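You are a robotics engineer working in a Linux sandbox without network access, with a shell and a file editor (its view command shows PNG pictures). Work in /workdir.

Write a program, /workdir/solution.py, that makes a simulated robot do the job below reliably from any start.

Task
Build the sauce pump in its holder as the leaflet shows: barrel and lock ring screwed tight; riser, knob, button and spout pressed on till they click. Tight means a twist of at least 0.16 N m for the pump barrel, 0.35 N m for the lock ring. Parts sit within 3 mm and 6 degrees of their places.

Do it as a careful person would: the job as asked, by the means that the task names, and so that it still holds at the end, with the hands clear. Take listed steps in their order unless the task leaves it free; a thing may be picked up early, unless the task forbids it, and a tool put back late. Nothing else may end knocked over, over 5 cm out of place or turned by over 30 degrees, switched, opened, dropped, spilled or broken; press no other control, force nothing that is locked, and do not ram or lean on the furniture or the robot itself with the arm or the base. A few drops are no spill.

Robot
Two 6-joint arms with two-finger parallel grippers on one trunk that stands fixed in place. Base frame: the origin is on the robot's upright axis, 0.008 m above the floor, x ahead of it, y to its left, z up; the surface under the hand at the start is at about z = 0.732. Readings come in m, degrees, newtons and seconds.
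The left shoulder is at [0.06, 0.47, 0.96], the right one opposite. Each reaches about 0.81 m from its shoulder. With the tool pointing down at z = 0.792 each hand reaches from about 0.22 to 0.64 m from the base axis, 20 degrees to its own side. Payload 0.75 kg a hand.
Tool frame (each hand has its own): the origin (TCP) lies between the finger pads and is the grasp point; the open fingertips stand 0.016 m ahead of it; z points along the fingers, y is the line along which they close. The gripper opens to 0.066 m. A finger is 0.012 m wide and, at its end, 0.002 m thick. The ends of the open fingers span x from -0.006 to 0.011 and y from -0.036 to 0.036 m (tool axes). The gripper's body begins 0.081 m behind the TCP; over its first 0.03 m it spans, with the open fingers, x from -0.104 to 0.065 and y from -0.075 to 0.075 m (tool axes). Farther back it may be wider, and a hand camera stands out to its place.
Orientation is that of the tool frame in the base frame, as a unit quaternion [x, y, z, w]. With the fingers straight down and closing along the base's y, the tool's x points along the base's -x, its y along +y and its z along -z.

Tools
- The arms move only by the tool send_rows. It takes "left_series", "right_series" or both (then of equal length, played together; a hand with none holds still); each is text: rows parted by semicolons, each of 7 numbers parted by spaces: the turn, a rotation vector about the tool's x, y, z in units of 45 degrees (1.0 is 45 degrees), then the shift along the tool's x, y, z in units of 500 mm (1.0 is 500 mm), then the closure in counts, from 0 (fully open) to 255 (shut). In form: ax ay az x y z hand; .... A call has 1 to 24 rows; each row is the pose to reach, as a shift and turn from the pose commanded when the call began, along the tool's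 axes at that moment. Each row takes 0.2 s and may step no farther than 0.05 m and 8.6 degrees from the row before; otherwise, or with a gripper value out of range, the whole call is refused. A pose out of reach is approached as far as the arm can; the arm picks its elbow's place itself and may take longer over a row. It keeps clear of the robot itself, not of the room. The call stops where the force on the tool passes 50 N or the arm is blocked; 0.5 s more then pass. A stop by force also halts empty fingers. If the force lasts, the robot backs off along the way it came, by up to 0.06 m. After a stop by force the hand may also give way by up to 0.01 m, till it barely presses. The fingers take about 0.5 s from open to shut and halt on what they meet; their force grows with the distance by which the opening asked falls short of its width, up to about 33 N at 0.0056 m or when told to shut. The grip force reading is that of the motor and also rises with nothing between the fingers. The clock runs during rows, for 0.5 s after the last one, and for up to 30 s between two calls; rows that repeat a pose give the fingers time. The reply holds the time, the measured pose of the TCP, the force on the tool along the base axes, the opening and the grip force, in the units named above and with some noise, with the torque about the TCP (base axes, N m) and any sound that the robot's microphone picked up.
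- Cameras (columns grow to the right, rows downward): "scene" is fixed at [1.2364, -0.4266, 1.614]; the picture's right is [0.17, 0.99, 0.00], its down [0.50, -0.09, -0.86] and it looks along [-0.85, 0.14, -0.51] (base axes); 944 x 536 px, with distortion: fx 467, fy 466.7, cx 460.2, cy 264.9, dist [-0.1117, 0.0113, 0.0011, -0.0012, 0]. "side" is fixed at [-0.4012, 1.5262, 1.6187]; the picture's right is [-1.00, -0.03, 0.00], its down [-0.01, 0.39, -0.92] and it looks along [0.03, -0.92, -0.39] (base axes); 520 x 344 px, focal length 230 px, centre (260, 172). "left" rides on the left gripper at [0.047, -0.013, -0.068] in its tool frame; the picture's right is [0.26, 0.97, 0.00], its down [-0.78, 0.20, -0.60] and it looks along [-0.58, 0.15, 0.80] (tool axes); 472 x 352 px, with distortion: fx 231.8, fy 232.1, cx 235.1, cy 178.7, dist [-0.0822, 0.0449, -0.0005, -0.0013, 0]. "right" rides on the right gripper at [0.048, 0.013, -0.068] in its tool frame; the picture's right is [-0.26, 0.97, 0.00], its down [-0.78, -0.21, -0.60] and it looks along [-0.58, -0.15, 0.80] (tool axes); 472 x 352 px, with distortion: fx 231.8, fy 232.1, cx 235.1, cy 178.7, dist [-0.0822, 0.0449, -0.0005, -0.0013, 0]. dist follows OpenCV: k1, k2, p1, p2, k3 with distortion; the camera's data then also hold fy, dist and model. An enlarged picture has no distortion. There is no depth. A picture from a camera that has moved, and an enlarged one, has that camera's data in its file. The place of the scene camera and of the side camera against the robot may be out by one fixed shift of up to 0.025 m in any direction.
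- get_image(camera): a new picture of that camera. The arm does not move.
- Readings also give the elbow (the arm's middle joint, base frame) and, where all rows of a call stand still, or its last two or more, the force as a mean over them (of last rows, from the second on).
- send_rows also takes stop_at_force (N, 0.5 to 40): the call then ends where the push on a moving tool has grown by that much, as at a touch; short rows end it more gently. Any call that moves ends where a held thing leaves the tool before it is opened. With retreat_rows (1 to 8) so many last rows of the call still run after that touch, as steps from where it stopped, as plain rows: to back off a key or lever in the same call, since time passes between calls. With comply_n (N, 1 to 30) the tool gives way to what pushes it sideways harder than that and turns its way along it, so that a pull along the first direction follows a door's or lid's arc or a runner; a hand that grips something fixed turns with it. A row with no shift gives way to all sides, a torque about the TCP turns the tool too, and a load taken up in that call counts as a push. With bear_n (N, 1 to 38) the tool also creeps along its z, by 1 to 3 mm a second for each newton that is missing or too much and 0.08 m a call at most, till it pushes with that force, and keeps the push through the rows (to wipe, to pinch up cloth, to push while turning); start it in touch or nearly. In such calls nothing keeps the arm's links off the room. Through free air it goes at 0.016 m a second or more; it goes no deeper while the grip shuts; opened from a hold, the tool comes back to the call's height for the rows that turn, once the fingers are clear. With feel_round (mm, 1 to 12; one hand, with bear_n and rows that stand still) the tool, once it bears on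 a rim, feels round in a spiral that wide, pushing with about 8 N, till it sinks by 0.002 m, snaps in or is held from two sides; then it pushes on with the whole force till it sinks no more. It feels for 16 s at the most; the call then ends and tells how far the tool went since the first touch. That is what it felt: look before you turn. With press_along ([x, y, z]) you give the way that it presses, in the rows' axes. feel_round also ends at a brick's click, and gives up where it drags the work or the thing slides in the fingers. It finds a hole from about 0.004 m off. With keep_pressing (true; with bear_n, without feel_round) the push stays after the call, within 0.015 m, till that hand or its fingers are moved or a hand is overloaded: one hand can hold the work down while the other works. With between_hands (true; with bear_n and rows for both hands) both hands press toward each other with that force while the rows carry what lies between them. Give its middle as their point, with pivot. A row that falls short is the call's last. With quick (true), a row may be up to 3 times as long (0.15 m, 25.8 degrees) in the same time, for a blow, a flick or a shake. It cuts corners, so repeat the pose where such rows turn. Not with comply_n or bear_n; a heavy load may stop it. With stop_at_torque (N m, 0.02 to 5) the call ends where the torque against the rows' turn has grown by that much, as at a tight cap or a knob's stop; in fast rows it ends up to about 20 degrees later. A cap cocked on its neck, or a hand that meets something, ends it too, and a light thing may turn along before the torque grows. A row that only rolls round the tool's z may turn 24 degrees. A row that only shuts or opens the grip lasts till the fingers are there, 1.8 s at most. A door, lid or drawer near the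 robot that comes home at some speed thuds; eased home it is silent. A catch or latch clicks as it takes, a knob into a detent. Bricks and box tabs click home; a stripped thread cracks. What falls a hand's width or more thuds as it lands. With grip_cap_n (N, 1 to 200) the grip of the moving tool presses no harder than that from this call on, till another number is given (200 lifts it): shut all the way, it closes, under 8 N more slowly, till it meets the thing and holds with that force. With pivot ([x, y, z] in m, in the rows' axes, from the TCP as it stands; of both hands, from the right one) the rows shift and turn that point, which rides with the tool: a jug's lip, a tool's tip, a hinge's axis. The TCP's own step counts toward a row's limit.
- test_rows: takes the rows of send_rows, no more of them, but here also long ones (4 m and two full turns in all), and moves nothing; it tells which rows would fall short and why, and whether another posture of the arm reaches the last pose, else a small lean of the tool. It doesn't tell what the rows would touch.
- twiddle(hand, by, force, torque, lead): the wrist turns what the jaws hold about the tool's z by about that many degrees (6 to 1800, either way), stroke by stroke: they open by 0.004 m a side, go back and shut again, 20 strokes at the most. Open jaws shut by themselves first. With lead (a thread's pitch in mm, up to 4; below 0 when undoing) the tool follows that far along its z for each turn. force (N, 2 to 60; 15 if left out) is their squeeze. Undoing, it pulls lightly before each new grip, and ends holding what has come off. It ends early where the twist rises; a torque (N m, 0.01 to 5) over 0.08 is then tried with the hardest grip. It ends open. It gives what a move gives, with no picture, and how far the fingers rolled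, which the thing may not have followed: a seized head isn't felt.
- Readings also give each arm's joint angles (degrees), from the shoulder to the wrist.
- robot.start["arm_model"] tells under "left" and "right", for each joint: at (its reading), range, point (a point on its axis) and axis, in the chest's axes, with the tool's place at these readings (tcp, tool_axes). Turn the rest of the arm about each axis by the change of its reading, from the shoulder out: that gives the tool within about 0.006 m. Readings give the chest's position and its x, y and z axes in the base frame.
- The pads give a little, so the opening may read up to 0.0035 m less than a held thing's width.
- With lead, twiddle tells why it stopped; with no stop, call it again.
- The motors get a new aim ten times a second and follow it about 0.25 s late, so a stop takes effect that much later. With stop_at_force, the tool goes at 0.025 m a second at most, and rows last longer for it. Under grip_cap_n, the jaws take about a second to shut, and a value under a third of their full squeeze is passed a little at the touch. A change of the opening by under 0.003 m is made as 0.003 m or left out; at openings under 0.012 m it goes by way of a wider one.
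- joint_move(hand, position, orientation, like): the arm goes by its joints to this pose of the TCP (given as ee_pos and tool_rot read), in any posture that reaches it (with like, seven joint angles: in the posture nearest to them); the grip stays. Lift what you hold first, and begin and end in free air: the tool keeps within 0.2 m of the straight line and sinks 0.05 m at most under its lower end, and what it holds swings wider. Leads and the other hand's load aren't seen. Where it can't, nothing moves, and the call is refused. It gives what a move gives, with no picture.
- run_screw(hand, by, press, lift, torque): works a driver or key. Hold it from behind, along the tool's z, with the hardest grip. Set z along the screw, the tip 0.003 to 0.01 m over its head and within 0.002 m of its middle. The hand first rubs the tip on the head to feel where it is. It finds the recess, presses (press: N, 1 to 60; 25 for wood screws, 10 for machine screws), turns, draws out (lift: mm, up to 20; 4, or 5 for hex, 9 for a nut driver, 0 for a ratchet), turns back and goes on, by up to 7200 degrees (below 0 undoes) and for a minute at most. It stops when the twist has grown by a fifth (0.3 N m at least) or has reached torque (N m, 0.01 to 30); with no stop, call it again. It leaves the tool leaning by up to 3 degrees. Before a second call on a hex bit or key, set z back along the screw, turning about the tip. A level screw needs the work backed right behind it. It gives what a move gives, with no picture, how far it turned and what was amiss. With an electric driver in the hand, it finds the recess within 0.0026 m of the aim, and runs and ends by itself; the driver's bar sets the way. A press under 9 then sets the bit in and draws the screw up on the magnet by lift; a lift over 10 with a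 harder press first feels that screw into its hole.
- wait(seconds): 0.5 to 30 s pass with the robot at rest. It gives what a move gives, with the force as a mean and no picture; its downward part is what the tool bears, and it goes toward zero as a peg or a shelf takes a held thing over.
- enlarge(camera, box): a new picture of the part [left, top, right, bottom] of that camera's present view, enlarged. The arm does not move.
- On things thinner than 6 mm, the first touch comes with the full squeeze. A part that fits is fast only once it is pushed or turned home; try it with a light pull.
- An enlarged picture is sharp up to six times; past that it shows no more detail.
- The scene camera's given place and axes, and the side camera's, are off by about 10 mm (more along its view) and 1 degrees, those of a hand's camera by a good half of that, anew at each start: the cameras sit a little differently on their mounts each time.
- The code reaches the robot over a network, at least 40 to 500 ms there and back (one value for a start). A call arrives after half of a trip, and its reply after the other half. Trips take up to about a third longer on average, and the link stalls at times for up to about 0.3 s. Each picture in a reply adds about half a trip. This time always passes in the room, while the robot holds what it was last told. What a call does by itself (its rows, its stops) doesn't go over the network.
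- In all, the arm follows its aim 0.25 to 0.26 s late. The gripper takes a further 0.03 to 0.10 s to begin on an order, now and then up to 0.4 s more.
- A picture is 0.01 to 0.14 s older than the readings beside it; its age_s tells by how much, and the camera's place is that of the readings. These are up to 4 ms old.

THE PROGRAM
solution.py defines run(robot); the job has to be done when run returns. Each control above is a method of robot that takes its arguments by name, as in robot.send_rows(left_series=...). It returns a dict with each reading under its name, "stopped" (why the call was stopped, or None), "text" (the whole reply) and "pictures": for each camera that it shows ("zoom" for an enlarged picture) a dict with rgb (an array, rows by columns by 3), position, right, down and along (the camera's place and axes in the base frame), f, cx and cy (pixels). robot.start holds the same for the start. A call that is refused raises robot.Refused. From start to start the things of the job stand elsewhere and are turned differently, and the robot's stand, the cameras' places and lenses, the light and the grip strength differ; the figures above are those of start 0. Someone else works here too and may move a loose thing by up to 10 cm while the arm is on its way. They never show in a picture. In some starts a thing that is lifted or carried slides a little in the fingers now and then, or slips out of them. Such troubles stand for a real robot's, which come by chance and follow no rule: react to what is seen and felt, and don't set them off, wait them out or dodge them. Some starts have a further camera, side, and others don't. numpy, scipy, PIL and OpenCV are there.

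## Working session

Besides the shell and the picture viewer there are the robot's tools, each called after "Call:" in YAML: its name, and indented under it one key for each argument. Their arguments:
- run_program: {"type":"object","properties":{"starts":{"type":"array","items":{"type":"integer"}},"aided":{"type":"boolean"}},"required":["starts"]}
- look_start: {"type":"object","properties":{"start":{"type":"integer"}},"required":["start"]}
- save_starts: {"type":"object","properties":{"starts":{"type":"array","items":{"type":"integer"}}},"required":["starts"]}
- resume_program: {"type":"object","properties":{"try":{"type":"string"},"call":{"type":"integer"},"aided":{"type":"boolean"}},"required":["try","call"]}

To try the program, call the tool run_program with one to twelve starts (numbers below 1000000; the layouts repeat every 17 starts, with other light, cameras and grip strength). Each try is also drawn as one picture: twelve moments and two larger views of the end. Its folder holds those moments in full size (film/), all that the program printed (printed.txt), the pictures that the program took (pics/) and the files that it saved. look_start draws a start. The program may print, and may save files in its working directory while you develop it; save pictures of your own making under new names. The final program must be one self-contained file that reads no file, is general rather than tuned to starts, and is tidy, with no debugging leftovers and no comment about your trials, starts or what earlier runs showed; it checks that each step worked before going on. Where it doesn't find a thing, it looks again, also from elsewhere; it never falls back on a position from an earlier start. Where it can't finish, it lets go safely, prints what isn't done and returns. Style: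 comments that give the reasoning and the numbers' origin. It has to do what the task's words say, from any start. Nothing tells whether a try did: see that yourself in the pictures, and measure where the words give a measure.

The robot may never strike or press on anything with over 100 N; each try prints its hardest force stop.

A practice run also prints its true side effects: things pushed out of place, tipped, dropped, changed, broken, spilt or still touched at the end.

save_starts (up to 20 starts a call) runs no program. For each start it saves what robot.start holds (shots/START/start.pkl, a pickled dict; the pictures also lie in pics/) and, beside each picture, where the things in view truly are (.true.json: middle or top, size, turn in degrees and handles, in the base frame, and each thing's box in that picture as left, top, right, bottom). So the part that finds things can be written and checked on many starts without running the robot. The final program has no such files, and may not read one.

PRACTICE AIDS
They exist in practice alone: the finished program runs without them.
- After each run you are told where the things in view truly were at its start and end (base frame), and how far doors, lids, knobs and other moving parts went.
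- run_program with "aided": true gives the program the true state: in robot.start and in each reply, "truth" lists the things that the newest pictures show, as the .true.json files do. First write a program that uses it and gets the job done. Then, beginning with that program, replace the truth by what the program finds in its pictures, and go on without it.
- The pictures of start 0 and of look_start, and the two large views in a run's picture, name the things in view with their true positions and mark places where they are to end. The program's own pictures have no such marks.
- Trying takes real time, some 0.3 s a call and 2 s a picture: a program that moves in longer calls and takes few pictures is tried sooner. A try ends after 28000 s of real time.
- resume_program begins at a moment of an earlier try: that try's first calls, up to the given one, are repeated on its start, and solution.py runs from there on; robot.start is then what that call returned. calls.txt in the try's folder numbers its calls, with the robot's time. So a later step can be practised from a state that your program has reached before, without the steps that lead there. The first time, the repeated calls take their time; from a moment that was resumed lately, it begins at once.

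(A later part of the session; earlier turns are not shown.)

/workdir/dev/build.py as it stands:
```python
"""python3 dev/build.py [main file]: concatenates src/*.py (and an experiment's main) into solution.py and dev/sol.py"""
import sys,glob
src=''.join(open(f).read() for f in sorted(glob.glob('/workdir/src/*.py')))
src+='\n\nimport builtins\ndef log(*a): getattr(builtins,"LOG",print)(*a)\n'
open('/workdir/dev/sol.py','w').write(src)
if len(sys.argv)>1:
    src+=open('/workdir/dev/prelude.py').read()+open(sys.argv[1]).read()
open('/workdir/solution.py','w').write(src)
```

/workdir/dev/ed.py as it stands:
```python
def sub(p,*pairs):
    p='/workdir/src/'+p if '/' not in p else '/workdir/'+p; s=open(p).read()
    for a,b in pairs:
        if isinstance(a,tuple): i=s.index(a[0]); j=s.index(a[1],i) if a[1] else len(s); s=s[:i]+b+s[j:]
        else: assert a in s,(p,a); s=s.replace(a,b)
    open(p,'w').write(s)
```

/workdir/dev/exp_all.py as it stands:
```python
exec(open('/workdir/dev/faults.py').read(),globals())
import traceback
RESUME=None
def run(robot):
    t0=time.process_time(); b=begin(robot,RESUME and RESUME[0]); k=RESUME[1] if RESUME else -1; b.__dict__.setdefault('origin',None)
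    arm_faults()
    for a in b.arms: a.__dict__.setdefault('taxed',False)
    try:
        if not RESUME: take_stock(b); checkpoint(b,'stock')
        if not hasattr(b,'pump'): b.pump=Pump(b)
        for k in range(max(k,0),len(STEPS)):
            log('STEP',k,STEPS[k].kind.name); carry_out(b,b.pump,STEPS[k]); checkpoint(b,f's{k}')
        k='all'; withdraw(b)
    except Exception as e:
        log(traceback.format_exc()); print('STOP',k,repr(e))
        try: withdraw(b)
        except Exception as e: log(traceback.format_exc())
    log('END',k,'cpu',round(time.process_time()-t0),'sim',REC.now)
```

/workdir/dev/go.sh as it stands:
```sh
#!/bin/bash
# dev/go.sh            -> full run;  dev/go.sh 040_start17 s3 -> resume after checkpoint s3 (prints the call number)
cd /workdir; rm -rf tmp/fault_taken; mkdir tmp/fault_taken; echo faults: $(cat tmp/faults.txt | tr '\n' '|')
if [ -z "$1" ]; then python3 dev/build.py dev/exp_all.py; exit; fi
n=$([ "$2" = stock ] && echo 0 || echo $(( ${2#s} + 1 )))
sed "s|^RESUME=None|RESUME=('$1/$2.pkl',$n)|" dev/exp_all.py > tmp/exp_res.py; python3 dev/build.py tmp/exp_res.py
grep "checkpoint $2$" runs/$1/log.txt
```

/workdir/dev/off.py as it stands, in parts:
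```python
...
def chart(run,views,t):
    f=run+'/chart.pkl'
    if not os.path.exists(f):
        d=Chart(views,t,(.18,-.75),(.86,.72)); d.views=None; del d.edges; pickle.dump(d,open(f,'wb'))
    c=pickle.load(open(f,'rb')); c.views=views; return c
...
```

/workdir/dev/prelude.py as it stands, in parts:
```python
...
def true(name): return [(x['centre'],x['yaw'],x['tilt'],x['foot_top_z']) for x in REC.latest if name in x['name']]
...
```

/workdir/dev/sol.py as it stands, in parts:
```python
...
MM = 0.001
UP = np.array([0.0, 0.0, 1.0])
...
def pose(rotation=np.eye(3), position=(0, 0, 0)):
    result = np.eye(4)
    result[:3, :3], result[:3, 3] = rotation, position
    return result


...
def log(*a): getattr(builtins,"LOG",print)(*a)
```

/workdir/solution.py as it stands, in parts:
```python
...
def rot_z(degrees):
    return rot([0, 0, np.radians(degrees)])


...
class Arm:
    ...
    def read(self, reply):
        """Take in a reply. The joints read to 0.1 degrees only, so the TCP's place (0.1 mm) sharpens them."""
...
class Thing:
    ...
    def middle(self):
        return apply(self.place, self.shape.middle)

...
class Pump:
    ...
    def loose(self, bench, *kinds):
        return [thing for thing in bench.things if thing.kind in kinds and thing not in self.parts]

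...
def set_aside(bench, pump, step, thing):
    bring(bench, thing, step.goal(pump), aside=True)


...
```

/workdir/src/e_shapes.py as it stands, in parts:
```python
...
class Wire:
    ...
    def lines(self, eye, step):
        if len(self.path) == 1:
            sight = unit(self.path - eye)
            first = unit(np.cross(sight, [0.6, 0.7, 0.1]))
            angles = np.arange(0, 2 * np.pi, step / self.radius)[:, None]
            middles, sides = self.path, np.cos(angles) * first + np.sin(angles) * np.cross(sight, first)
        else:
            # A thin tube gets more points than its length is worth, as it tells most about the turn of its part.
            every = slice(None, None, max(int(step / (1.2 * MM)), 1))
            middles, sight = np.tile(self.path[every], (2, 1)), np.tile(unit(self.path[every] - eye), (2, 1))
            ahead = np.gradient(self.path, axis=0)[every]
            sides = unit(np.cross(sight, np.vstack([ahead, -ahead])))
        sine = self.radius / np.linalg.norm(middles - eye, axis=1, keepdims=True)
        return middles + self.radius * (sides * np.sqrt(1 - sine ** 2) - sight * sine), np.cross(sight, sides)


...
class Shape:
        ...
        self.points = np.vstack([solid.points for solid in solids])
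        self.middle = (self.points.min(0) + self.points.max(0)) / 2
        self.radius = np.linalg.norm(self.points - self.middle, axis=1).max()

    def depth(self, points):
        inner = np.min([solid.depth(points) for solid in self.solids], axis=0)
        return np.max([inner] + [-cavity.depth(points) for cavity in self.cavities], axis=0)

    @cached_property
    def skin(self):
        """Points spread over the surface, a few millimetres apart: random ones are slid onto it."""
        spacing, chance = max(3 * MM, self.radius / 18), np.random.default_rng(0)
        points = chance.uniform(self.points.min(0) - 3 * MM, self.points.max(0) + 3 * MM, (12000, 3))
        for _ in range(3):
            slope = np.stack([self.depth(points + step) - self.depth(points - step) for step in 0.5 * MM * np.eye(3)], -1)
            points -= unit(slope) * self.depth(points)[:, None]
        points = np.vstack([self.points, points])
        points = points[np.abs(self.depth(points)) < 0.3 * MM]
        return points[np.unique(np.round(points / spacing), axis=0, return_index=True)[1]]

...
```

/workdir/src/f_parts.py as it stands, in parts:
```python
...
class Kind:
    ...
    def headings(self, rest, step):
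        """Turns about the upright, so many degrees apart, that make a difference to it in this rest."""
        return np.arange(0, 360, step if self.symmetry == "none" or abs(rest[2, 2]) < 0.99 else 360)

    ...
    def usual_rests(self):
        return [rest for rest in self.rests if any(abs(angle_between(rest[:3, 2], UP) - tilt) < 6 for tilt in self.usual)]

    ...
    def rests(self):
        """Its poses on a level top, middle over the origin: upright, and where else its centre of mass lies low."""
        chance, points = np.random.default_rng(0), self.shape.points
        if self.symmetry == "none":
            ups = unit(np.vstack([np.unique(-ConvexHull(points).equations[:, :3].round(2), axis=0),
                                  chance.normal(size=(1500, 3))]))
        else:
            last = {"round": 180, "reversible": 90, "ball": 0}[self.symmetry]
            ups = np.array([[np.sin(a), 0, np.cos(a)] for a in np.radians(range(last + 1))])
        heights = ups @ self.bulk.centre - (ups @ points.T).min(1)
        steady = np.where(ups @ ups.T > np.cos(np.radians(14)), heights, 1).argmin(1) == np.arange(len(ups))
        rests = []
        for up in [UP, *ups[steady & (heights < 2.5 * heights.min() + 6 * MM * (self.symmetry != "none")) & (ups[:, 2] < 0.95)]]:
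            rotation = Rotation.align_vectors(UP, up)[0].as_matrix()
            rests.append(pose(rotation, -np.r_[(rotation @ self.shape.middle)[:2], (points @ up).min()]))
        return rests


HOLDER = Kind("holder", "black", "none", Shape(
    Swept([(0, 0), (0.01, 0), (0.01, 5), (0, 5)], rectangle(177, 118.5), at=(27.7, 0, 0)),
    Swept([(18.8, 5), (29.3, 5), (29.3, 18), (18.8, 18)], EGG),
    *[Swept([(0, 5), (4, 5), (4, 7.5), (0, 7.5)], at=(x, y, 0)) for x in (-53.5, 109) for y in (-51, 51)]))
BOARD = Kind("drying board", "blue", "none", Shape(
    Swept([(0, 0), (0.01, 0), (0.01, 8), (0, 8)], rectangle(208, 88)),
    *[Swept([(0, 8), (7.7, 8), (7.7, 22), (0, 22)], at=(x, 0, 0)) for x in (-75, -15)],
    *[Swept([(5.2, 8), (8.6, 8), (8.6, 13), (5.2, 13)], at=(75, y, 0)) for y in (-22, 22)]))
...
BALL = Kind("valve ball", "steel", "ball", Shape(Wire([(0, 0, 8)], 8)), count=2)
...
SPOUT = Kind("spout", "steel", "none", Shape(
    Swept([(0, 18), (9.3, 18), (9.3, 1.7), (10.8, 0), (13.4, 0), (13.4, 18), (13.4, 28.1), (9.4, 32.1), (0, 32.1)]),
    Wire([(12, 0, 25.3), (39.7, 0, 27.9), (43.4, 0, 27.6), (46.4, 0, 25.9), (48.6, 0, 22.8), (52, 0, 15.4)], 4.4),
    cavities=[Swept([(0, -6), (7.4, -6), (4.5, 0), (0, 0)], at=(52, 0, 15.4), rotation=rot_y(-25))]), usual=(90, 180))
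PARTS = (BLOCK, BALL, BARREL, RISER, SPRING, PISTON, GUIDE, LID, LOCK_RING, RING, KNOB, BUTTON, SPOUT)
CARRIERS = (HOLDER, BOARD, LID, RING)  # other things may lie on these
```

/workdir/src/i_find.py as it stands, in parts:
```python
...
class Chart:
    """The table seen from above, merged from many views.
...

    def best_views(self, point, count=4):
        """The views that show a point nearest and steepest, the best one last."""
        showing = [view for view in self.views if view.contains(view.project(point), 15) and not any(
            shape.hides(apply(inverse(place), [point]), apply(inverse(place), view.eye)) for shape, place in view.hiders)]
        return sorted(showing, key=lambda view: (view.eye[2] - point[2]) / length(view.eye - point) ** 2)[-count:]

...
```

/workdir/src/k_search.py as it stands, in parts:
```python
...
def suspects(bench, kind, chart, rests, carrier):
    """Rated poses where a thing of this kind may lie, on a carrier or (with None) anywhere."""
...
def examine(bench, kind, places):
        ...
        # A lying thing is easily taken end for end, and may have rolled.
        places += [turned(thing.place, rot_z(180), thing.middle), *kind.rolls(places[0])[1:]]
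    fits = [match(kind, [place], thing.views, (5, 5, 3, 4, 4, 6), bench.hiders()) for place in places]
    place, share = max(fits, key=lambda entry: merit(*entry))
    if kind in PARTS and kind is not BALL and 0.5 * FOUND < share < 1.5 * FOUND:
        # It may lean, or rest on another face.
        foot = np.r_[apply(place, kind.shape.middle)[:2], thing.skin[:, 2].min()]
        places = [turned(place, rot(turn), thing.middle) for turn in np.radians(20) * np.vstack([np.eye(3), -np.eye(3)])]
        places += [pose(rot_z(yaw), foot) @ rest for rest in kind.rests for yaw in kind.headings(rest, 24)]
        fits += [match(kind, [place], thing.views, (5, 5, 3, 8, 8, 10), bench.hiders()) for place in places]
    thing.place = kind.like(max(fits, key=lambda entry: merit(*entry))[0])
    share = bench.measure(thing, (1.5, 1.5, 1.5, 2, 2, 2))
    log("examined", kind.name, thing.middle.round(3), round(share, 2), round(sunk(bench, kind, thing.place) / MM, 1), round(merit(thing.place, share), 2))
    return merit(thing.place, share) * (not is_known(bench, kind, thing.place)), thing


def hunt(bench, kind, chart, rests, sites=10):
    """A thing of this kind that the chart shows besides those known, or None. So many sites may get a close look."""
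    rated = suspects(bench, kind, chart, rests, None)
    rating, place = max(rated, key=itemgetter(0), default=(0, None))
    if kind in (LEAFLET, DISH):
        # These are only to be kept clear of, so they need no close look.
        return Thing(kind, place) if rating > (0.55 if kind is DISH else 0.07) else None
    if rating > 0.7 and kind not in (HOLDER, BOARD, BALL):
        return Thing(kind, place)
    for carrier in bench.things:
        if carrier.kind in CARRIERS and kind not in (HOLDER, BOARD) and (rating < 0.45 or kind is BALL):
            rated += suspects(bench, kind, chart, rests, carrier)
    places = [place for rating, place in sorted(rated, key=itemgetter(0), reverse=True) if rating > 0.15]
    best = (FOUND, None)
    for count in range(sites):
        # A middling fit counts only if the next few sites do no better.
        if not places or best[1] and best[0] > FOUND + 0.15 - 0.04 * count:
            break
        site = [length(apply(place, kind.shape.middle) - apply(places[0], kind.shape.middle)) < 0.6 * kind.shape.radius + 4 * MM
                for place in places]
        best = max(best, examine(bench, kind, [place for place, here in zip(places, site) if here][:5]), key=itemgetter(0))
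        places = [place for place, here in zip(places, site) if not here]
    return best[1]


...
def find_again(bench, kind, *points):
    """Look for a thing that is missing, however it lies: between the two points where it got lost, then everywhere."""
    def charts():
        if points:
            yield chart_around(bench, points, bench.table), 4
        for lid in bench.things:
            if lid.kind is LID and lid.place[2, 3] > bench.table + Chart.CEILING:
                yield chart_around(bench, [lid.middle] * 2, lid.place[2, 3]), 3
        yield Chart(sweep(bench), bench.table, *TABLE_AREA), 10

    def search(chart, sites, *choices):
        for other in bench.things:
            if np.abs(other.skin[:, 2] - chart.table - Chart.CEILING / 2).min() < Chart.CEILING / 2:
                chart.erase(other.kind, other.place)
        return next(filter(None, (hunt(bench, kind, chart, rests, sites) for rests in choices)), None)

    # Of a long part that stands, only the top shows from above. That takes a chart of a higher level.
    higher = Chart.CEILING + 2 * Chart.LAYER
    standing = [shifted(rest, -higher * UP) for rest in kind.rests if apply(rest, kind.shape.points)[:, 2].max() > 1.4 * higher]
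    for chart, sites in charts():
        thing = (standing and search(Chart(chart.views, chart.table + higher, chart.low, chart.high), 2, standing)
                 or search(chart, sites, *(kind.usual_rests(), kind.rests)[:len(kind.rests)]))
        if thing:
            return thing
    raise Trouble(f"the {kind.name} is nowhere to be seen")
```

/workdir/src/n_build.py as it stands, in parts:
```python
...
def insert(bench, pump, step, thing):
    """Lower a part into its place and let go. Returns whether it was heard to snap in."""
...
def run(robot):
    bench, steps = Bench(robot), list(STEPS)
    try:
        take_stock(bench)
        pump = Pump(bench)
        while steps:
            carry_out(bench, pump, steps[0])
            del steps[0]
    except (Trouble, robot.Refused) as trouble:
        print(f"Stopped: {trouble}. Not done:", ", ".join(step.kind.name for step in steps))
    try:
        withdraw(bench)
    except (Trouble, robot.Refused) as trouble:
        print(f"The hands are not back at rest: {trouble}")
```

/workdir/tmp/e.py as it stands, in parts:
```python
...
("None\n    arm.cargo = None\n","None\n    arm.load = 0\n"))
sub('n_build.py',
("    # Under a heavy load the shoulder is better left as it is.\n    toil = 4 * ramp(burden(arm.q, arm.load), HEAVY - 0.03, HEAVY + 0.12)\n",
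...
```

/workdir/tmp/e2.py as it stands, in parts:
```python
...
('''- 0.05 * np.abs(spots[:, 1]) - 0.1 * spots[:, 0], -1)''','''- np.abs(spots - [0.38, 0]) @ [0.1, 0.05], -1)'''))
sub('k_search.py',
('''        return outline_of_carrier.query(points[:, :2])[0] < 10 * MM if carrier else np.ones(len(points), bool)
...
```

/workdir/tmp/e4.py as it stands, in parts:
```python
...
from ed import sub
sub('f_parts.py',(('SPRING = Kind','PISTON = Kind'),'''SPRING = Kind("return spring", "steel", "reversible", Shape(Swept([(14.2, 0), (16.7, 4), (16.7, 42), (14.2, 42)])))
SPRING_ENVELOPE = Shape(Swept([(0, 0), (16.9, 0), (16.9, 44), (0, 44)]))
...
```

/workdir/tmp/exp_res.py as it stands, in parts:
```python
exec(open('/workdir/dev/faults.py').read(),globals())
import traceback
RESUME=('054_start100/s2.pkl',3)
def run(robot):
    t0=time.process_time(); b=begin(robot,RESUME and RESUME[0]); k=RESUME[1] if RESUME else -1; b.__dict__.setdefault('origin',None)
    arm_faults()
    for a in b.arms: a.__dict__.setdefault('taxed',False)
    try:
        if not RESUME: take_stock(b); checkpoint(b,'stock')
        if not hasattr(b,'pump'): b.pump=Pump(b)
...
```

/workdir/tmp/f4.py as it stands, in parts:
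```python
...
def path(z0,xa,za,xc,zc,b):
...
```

```bash
cd /workdir && cat src/b_arm.py
```

```text
# ---------------------------------------------------------------- arms

# Link lengths and joint ranges as in robot.start["arm_model"], whose third joint is a dummy.
JOINTS = [0, 1, 3, 4, 5, 6]
UPPER_ARM = np.array([0.06, 0.0, 0.30])
FOREARM, HAND = 0.30, 0.1997
# The ranges are narrowed to stay clear of the stretched elbow and the straight wrist.
LOWEST = np.radians([-120, -70, 24, -110, 10, -173])
HIGHEST = np.radians([120, 69.7, 165, 110, 122, 173])
FULL_GAP = 0.066
STIFFNESS = np.array([150, 290, 370, 80, 135, 18])  # N m a radian, measured against the fixed holder
EASE = (0.5, 0.33, 0.22, 0.16, 0.12, 0.09, 0.06, 0.03, 0)
HEAVY = 1.3  # kg m: from this moment on the shoulder's motor lifts only slowly, and from about 1.45 not at all


def levers(q):
    """How far out from the shoulder the elbow, the wrist and the TCP are."""
    _, shoulder, elbow, forearm, wrist, _ = np.moveaxis(q, -1, 0)
    out, up = np.sin(shoulder + elbow), np.cos(shoulder + elbow)
    return np.cumsum([UPPER_ARM[0] * np.cos(shoulder) + UPPER_ARM[2] * np.sin(shoulder), FOREARM * out,
                      HAND * (np.cos(wrist) * out + np.sin(wrist) * np.cos(forearm) * up)], axis=0)


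def burden(q, load):
    """The moment on the shoulder, with the arm's own mass lumped at these three points."""
    return np.tensordot([0.8, 1.0, 0.45 + load], levers(q), 1)


def dragged(run):
    """The signed share of its drag that each joint has built up in turning so far one way. A bending elbow takes longest."""
    return np.clip(run / np.radians([0.15, 0.15, 1.5 if run[2] < 0 else 0.3, 0.15, 0.15, 0.15]), -1, 1)


class Arm:
    """One arm. Poses and joints given to it are true ones: its calibration turns them into the motors' terms."""

    def __init__(self, robot, name):
        self.robot, self.name = robot, name
        self.side = 1 if name == "left" else -1
        self.shoulder = np.array([0.06, 0.47 * self.side, 0.96])
        self.gain, self.offset = np.ones(6), np.zeros(6)
        self.closure = self.snaps = self.load = 0
        self.taxed = False  # whether the shoulder has been at its limit with the present load
        self.read(robot.start)
        self.aim, self.doubt, self.stickiness = self.motors.copy(), np.full(6, 8.0), np.ones(6)
        self.given_mount = inverse(self.forward(self.motors)) @ given_place(robot.start["pictures"][name])
        self.mount = self.given_mount
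        self.lens = robot.start["pictures"][name]

    def chain(self, q):
        """The tool's pose, and a point on each joint's axis and its direction. The left arm mirrors the right."""
        s = -self.side
        r = rot([0, 0, s * q[0]])
        axes = [s * UP, r[:, 1], r[:, 1]]
        r = r @ rot([0, q[1], 0])
        elbow = self.shoulder + r @ UPPER_ARM
        r = r @ rot([0, q[2] - np.pi / 2, 0])
        wrist = elbow + FOREARM * r[:, 0]
        axes.append(s * r[:, 0])
        r = r @ rot([s * q[3], 0, 0])
        axes.append(r[:, 1])
        r = r @ rot([0, q[4], 0])
        axes.append(s * r[:, 0])
        r = r @ rot([s * q[5], 0, 0])
        tool = pose(np.column_stack([-r[:, 2], r[:, 1], r[:, 0]]), wrist + HAND * r[:, 0])
        return tool, np.array([self.shoulder, self.shoulder, elbow, wrist, wrist, wrist]), np.array(axes)

    def forward(self, q):
        return self.chain(q)[0]

    def solve(self, tools):
        """Joints (elbow up, wrist bent down) for one pose or a stack of them, and whether the arm can take them."""
        tools = np.asarray(tools)
        reach = tools[..., :3, 3] - HAND * tools[..., :3, 2] - self.shoulder
        heading = np.arctan2(reach[..., 1], reach[..., 0])
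        out, span = np.hypot(reach[..., 0], reach[..., 1]), np.linalg.norm(reach, axis=-1)
        upper, crank = length(UPPER_ARM), np.arctan2(UPPER_ARM[0], UPPER_ARM[2])
        bend = np.arccos(np.clip((span ** 2 - upper ** 2 - FOREARM ** 2) / (2 * upper * FOREARM), -1, 1))
        rise = np.arctan2(FOREARM * np.sin(bend), upper + FOREARM * np.cos(bend))
        q1, q2 = np.arctan2(out, reach[..., 2]) - rise - crank, bend + crank
        pitch = q1 + q2 - np.pi / 2
        along = np.stack([np.cos(heading) * np.cos(pitch), np.sin(heading) * np.cos(pitch), -np.sin(pitch)], -1)
        across = np.stack([-np.sin(heading), np.cos(heading), 0 * heading], -1)
        normal = np.cross(along, across)
        x, y, z = (tools[..., :3, k] for k in range(3))
        q3 = np.arctan2((z * across).sum(-1), -(z * normal).sum(-1))
        q4 = np.arccos(np.clip((z * along).sum(-1), -1, 1))
        q5 = np.arctan2((y * along).sum(-1), -(x * along).sum(-1))
        s = -self.side
        q = np.stack([s * heading, q1, q2, s * q3, q4, s * q5], -1)
        return q, self.clear_of_body(tools) & (self.overshoot(q) < 0)

    def clear_of_body(self, tools):
        """The robot keeps the hands this far from the platform that it stands on, and from the shoulder's post."""
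        x, y, z = np.moveaxis(tools[..., :3, :3] @ HAND_CORNERS.T + tools[..., :3, 3:], -2, 0)
        return (((x > 0.21) | (z > 0.845)) & (np.hypot(x - self.shoulder[0], y - self.shoulder[1]) > 0.1)).all(-1)

    def overshoot(self, q):
        """How far a posture lies beyond the joints' ranges."""
        return np.maximum(self.actual(LOWEST) - q, q - self.actual(HIGHEST)).max(-1)

    def reaches(self, tools):
        return bool(np.all(self.solve(tools)[1]))

    def postures(self, tools):
        """Joints for poses that were planned to be in range, and may since have shifted a little."""
        q = self.solve(tools)[0]
        if np.any(self.overshoot(q) > np.radians(5)):
            raise Trouble("the arm does not reach there")
        return q

    def inward(self, point):
        return unit((self.shoulder - point) * [1, 1, 0])

    def actual(self, motors):
        return motors * self.gain + self.offset

    def as_read(self, q):
        return (np.asarray(q) - self.offset) / self.gain

    @property
    def q(self):
        return self.actual(self.motors)

    @property
    def tool(self):
        return self.forward(self.q)

    def read(self, reply):
        """Take in a reply. The joints read to 0.1 degrees only, so the TCP's place (0.1 mm) sharpens them."""
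        self.reply = reply
        coarse = np.radians(np.array(reply[self.name + "_joint angles"])[JOINTS])
        tool, points, axes = self.chain(coarse)
        lever = np.cross(axes, tool[:3, 3] - points).T
        miss = np.array(reply[self.name + "_ee_pos"]) - tool[:3, 3]
        self.motors = coarse + lever.T @ np.linalg.solve(lever @ lever.T + 0.02 * np.eye(3), miss)
        self.gap = reply[self.name + "_finger_gap"]
        self.force = np.array(reply[self.name + "_ft_force"])
        self.moment = np.array(reply[self.name + "_moment"])
        self.snaps += any(sound in str(reply.get("heard")) for sound in ("snap", "click"))

    def friction(self, q):
        """How far each joint sags beyond its aim, and how far friction makes it drag behind.

        Measured on both arms. The shoulder's figures grow with the wrist's distance and with the load.
        """
        reach = levers(q) @ [0, 1, 1.05 * self.load]
        return (np.radians([0, 2.4 * reach + 0.13, 0.4 + 0.55 * self.load, 0, 0, 0]),
                np.radians([0.16, 1.2 * reach + 0.52, 0.35, 0.17, 0.2, 0.2]) * self.stickiness)

    def steps(self, start, end):
        """Aims from start to end, halved until each is within what a row may step."""
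        shift, turn = distance(self.forward(start), self.forward(end))
        if shift < 0.048 and turn < 8.3:
            return [end]
        return self.steps(start, (start + end) / 2) + self.steps((start + end) / 2, end)

    def send(self, aims):
        """Play aims as rows."""
        rows = [row for start, end in zip([self.aim, *aims], aims) for row in self.steps(start, end)]
        for first in range(0, len(rows), 24):
            origin, text = inverse(self.forward(self.aim)), []
            for aim in rows[first:first + 24]:
                step = origin @ self.forward(aim)
                numbers = np.r_[np.degrees(rotvec(step[:3, :3])) / 45, step[:3, 3] / 0.5]
                text.append(" ".join(f"{n:.5f}" for n in numbers) + f" {self.closure}")
            self.aim = aim
            self.read(self.robot.send_rows(**{self.name + "_series": ";".join(text)}))
            self.taxed = self.labours() or self.taxed and self.load > 0
            if self.reply["stopped"]:
                self.aim, self.doubt = self.motors.copy(), np.full(6, 8.0)
                if "left the tool" in self.reply["stopped"]:
                    raise Lost("it slipped out of the fingers")
                raise Trouble("the arm met something")
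            if "out of reach" in self.reply["text"]:
                self.aim, self.doubt = self.motors - self.friction(self.motors)[0], np.full(6, 8.0)
                raise Trouble("the arm does not reach there")

    def labours(self):
        """Whether a heavy load makes the shoulder trail its aim by more than friction explains."""
        return self.load > 0.1 and (self.motors - self.aim - sum(self.friction(self.motors)))[1] > np.radians(0.8)

    def spared(self, path, point):
        """The path with the other joints making a taxed shoulder's small moves. The tool tilts a little about a point for it."""
        path = np.array(path)
        if self.taxed and np.abs(path[:, 1] - self.q[1]).max() < np.radians(2.5):
            for q in path:
                tool, joints, axes = self.chain(q)
                effects = np.hstack([np.cross(axes, apply(tool, point) - joints), 0.01 * axes])
                others = np.linalg.lstsq(np.delete(effects, 1, 0).T, effects[1], rcond=None)[0]
                q += np.insert(others, 1, -1) * (q[1] - self.q[1])
        return path

    def lead(self, path):
        """Aims that take the joints through postures against their friction, and how far each last turns one way."""
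        aims, last, run = [], self.motors, np.zeros(6)
        for q in self.as_read(path):
            sag, drag = self.friction(q)
            step = np.where(np.abs(q - last) > np.radians(0.03), q - last, 0)
            last, run = last + step, np.where(step * run < 0, 0, run) + step
            aims.append(q - sag + drag * dragged(run))
        return aims, run

    def paced(self, path):
        """The path in steps that the shoulder keeps up with; if it falls far behind, the robot stops as if blocked."""
        result = [self.q]
        for q in path:
            pace = np.radians(0.15 if self.taxed else max(18 * (HEAVY - burden(q, self.load)), 0.35))
            result.extend(np.linspace(result[-1], q, int(max(result[-1][1] - q[1], 0) / pace) + 2)[1:])
        return result[1:]

    def follow(self, path, ease=False):
        """Go through postures in free air."""
        path = self.paced(path)
        aims, run = self.lead(path)
        step = path[-1] - (path[-2] if len(path) > 1 else self.q)
        # Ending in tiny steps halves the scatter. After a fast end the wrist needs a little longer to arrive.
        tail = EASE if ease else [0] * int(min(1 + np.degrees(np.abs(step).max()) / 2, 3))
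        self.send(aims[:-1] + [aims[-1] - share * step for share in tail])
        if not self.labours():
            self.learn(dragged(run), np.abs(np.degrees(run)) > ([0.6, 0.04, 0.04, 0.6, 0.6, 0.6] if ease else 0.6))

    def bear(self, tools, force, point=(0, 0, 0)):
        """Go through poses in touch with the work, pushing a point of the tool down.

        Each joint is wound up by its own share of the load. Aiming lower instead would also push the work sideways.
        """
        path = self.spared(self.postures(tools), point)
        aims = self.lead(path)[0]
        for aim, q in zip(aims, path):
            tool, joints, axes = self.chain(q)
            torques = -force * np.cross(axes, apply(tool, point) - joints)[:, 2]
            if force:
                sag, drag = self.friction(q)
                aim[1] = self.as_read(q)[1] - sag[1] + drag[1]
            aim += torques / STIFFNESS
        self.send(aims)

    def learn(self, ways, moved):
        """Correct the aim and the friction: a joint that was just moved one way trails by exactly its drag."""
        sag, drag = self.friction(self.motors)
        lead = self.motors - sag - self.aim
        miss = np.where(moved, lead + ways * drag, lead - np.clip(lead, -drag, drag))
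        gain = self.doubt / (self.doubt + 1)
        self.aim = self.aim + gain * miss
        self.stickiness = np.clip(self.stickiness * (1 - 0.15 * (1 - gain) * moved * ways * miss / drag), 0.5, 1.6)
        self.doubt = np.where(moved, self.doubt * (1 - gain) + 0.25, self.doubt)

    def line(self, start, goal, step=0.03):
        shift, turn = distance(start, goal)
        count = int(max(shift / step, turn / 7)) + 1
        return self.postures([between(start, goal, (k + 1) / count) for k in range(count)])

    def arc(self, start, goal, step=0.04):
        """Postures from start to goal with all joints turning evenly, which never leaves their ranges."""
        coarse = [self.forward(start + (goal - start) * k / 8) for k in range(9)]
        shift, turn = np.max([distance(a, b) for a, b in zip(coarse, coarse[1:])], axis=0) * 8
        count = int(max(shift / step, turn / 7.5)) + 1
        return np.array([start + (goal - start) * (k + 1) / count for k in range(count)])

    def move(self, goal, step=0.03):
        self.follow(self.line(self.tool, goal, step))

    def settle(self, goal, way, tolerance, point=(0, 0, 0), tries=5):
        """Come to a pose along a way, and come again while a point of the tool misses by more than tolerance.

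        Each move lands about a millimetre off by chance, and a small correction would not overcome the friction.
        """
        path = self.line(self.tool, goal, 5 * MM)
        for _ in range(tries):
            self.follow(self.spared(path, point), True)
            miss = apply(self.tool, point) - apply(goal, point)
            log("  settle", miss / MM, "taxed" * bool(self.taxed))
            if length(miss - 0.5 * (miss @ way) * way) < tolerance:
                return
            if length(miss) > 8 * MM and self.force[2] > 12:
                break
            path, tolerance = self.solve([shifted(goal, -back * MM * way) for back in (12, 12, 7, 3, 0)])[0], 1.15 * tolerance
        if length(miss) > 8 * MM:
            raise Trouble("the hand does not get there")

    def want_gap(self, gap):
        self.closure = int(round(255 * (1 - np.clip(gap / FULL_GAP, 0, 1))))

    def set_gap(self, gap):
        self.want_gap(gap)
        self.send([self.aim])

    def picture(self):
        return View(self.robot.get_image(camera=self.name)["pictures"][self.name], self)

    def close_up(self, points, margin=1.15):
        """An enlarged picture that just holds these points, or a plain one if they are spread widely."""
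        plain = View(self.lens, self, self.motors)
        pixels, size = plain.project(points), np.array(plain.rgb.shape[1::-1])
        low, high = np.clip(pixels.min(0), 0, size), np.clip(pixels.max(0), 0, size)
        half = size / 2 * max(margin * np.max((high - low) / size), 1 / 6)
        if half[0] > 0.42 * size[0]:
            return self.picture()
        middle = np.clip((low + high) / 2, half, size - half)
        box = [int(round(n)) for n in np.r_[middle - half, middle + half]]
        return View(self.robot.enlarge(camera=self.name, box=box)["pictures"]["zoom"], self)
```

```bash
cd /workdir && export OMP_NUM_THREADS=1 && cat > tmp/e1.py <<'E'
import sys; sys.path.insert(0,'dev')
from ed import sub
sub('e_shapes.py',("sine = self.radius / np.linalg.norm(middles - eye, axis=1, keepdims=True)","sine = self.radius / np.linalg.norm(middles - eye, axis=1, keepdims=True).clip(self.radius)"))
sub('f_parts.py',('''        rests = []
        for up in [UP, *ups[steady & (heights < 2.5 * heights.min() + 6 * MM * (self.symmetry != "none")) & (ups[:, 2] < 0.95)]]:
            rotation = Rotation.align_vectors(UP, up)[0].as_matrix()
            rests.append(pose(rotation, -np.r_[(rotation @ self.shape.middle)[:2], (points @ up).min()]))
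        return rests
''','''        low = heights < 2.5 * heights.min() + 6 * MM * (self.symmetry != "none")
        return [self.resting(up) for up in [UP, *ups[steady & low & (ups[:, 2] < 0.95)]]]

    @cached_property
    def landings(self):
        """The poses that it may be found in after a fall. The spout may also balance on its side with the tube up."""
        return self.rests + [self.resting([1, 0, 0])] * (self is SPOUT)
'''),
('''    @cached_property
    def rests(self):
        """Its poses on a level top, middle over the origin: upright, and where else its centre of mass lies low."""
''','''    def resting(self, up):
        """Its pose on a level top with this direction up and its middle over the origin."""
        rotation = Rotation.align_vectors(UP, up)[0].as_matrix()
        return pose(rotation, -np.r_[(rotation @ self.shape.middle)[:2], (self.shape.points @ up).min()])

    @cached_property
    def rests(self):
        """Its steady poses: upright, and where else its centre of mass lies low."""
'''))
sub('i_find.py',('''    def best_views(self''','''    def spans(self, points):
        """Whether any of these points lies between its lowest and its highest plane."""
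        return np.any((points[:, 2] > self.table) & (points[:, 2] < self.table + self.CEILING))

    def best_views(self'''))
sub('k_search.py',("for rest in kind.rests for yaw in kind.headings(rest, 24)]","for rest in kind.landings for yaw in kind.headings(rest, 24)]"),
('''    for carrier in bench.things:
        if carrier.kind in CARRIERS and kind not in (HOLDER, BOARD) and (rating < 0.45 or kind is BALL):
            rated += suspects(bench, kind, chart, rests, carrier)
''','''    if kind in PARTS and (rating < 0.45 or kind is BALL):
        for carrier in bench.things:
            if carrier.kind in CARRIERS and chart.spans(carrier.skin):
                rated += suspects(bench, kind, chart, rests, carrier)
'''),
("            if np.abs(other.skin[:, 2] - chart.table - Chart.CEILING / 2).min() < Chart.CEILING / 2:","            if chart.spans(other.skin):"),
("*(kind.usual_rests(), kind.rests)[:len(kind.rests)]","*(kind.usual_rests(), kind.landings)[:len(kind.rests)]"))
sub('n_build.py',('''    except (Trouble, robot.Refused) as trouble:
        print(f"Stopped''','''    except Exception as trouble:
        # Whatever has ended the work, the hands still have to let go.
        print(f"Stopped'''))
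E
python3 tmp/e1.py && cat tmp/faults.txt; cat dev/faults.py; dev/go.sh; ls runs/061_start145/pics | sed -n '1,4p;$p'; cat tmp/sheet.py
```

```text
# development only: deliberate mishaps, to practise the recovery. Each run takes the next line of tmp/faults.txt.
import os
def arm_faults():
    global hover,stir,locate_mouth,next_hold
    lines=open('/workdir/tmp/faults.txt').read().split('\n'); F=[]
    for n,line in enumerate(lines):
        try: os.mkdir(f'/workdir/tmp/fault_taken/{n}')
        except OSError: continue
        F=line.split(); break
    log('FAULTS',F); h0,s0,m0=hover,stir,locate_mouth; rng=np.random.default_rng(n)
    def hover(b,place,height):
        name=[f for f in F if globals().get(f) is b.held.kind]
        if name:
            F.remove(name[0]); real=REC._r; a=b.working
            class Once:
                def send_rows(s,**kw):
                    REC._r=real; (key,text),=kw.items(); rows=text.split(';'); rows=rows[:max(int(len(rows)*rng.uniform(.3,.95)),2)]
                    c=int(255*(1-min((a.gap+.014)/.066,1))); rows[-2:]=[r.rsplit(' ',1)[0]+f' {c}' for r in rows[-2:]]
                    r=dict(real.send_rows(**{key:';'.join(rows)})); r['stopped']='(staged) the held thing left the tool'; return r
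            REC._r=Once()
        return h0(b,place,height)
    n0=next_hold
    def next_hold(b,thing,goal,aside):
        name=[f for f in F if f.startswith('move') and globals().get(f[4:]) is thing.kind]
        if name and not b.held and abs(thing.place[2,2])>.98:
            F.remove(name[0]); tree=cKDTree(b.obstacles(thing)[:,:2]); ds=[rot_z(h)@[.075,0,0] for h in range(0,360,20)]
            ds=[d for d in ds if .27<(thing.middle+d)[0]<.55]
            thing.place=shifted(thing.place,max(ds,key=lambda d:tree.query((thing.middle+d)[:2])[0])); log('STAGED move',thing.middle)
        return n0(b,thing,goal,aside)
    def stir(b,place):
        if 'nostir' in F: F.remove('nostir')
        else: s0(b,place)
    def locate_mouth(b,pump,step):
        c=m0(b,pump,step); y=[f for f in F if f.startswith('yaw')]
        if y and step.kind is LID: F.remove(y[0]); c=turned(c,rot_z(float(y[0][3:])),pump.place[:3,3])
        return c
faults:
000_left.json
000_left.png
000_right.json
000_right.png
960_zoom.png
import sys,glob,cv2,numpy as np,os
run=sys.argv[1]; a,z=int(sys.argv[2]),int(sys.argv[3]); st=int(sys.argv[4]) if len(sys.argv)>4 else 1
F=[f for f in sorted(glob.glob(f'runs/{run}/pics/*.png'),key=lambda f:int(os.path.basename(f).split('_')[0])) if a<=int(os.path.basename(f).split('_')[0])<=z][::st]
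ims=[]
for f in F:
    im=cv2.resize(cv2.imread(f),(320,240),interpolation=cv2.INTER_AREA); cv2.putText(im,os.path.basename(f)[:-4],(4,16),0,.55,(0,255,255),2); ims.append(im)
while len(ims)%5: ims.append(np.zeros((240,320,3),np.uint8))
cv2.imwrite('tmp/a.png',np.vstack([np.hstack(ims[i:i+5]) for i in range(0,len(ims),5)])); print(len(F))
```

```bash
cd /workdir && export OMP_NUM_THREADS=1 && python3 - <<'E'
s=open('dev/faults.py').read()
s=s.replace("global hover,stir,locate_mouth,next_hold","global hover,stir,locate_mouth,next_hold,carry_out")
s+='''    c0=carry_out
    def carry_out(b,pump,step):
        if step.kind is SPOUT and 'tubeup' in F and pump.loose(b,SPOUT):
            thing=pump.loose(b,SPOUT)[0]; SPOUT.landings; rests=SPOUT.rests
            SPOUT.rests=[SPOUT.resting([1,0,0])]; SPOUT.leanings=lambda r:[]
            try:
                set_aside(b,pump,step,thing); thing.place=pose(rot_z(rng.uniform(0,360)),[*(thing.middle[:2]+rng.uniform(-.01,.01,2)),b.table])@rests[0]; log('STAGED tube up',true('spout'))
            except Trouble as e: log('STAGING failed',e)
            SPOUT.rests=rests; del SPOUT.leanings
        return c0(b,pump,step)
'''
open('dev/faults.py','w').write(s)
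E
printf 'tubeup\n\ntubeup\n\ntubeup\n\ntubeup\n\ntubeup\n' > tmp/faults.txt; dev/go.sh; python3 -c "import ast;ast.parse(open('solution.py').read())"
```

```text
faults: tubeup||tubeup||tubeup||tubeup||tubeup|
```

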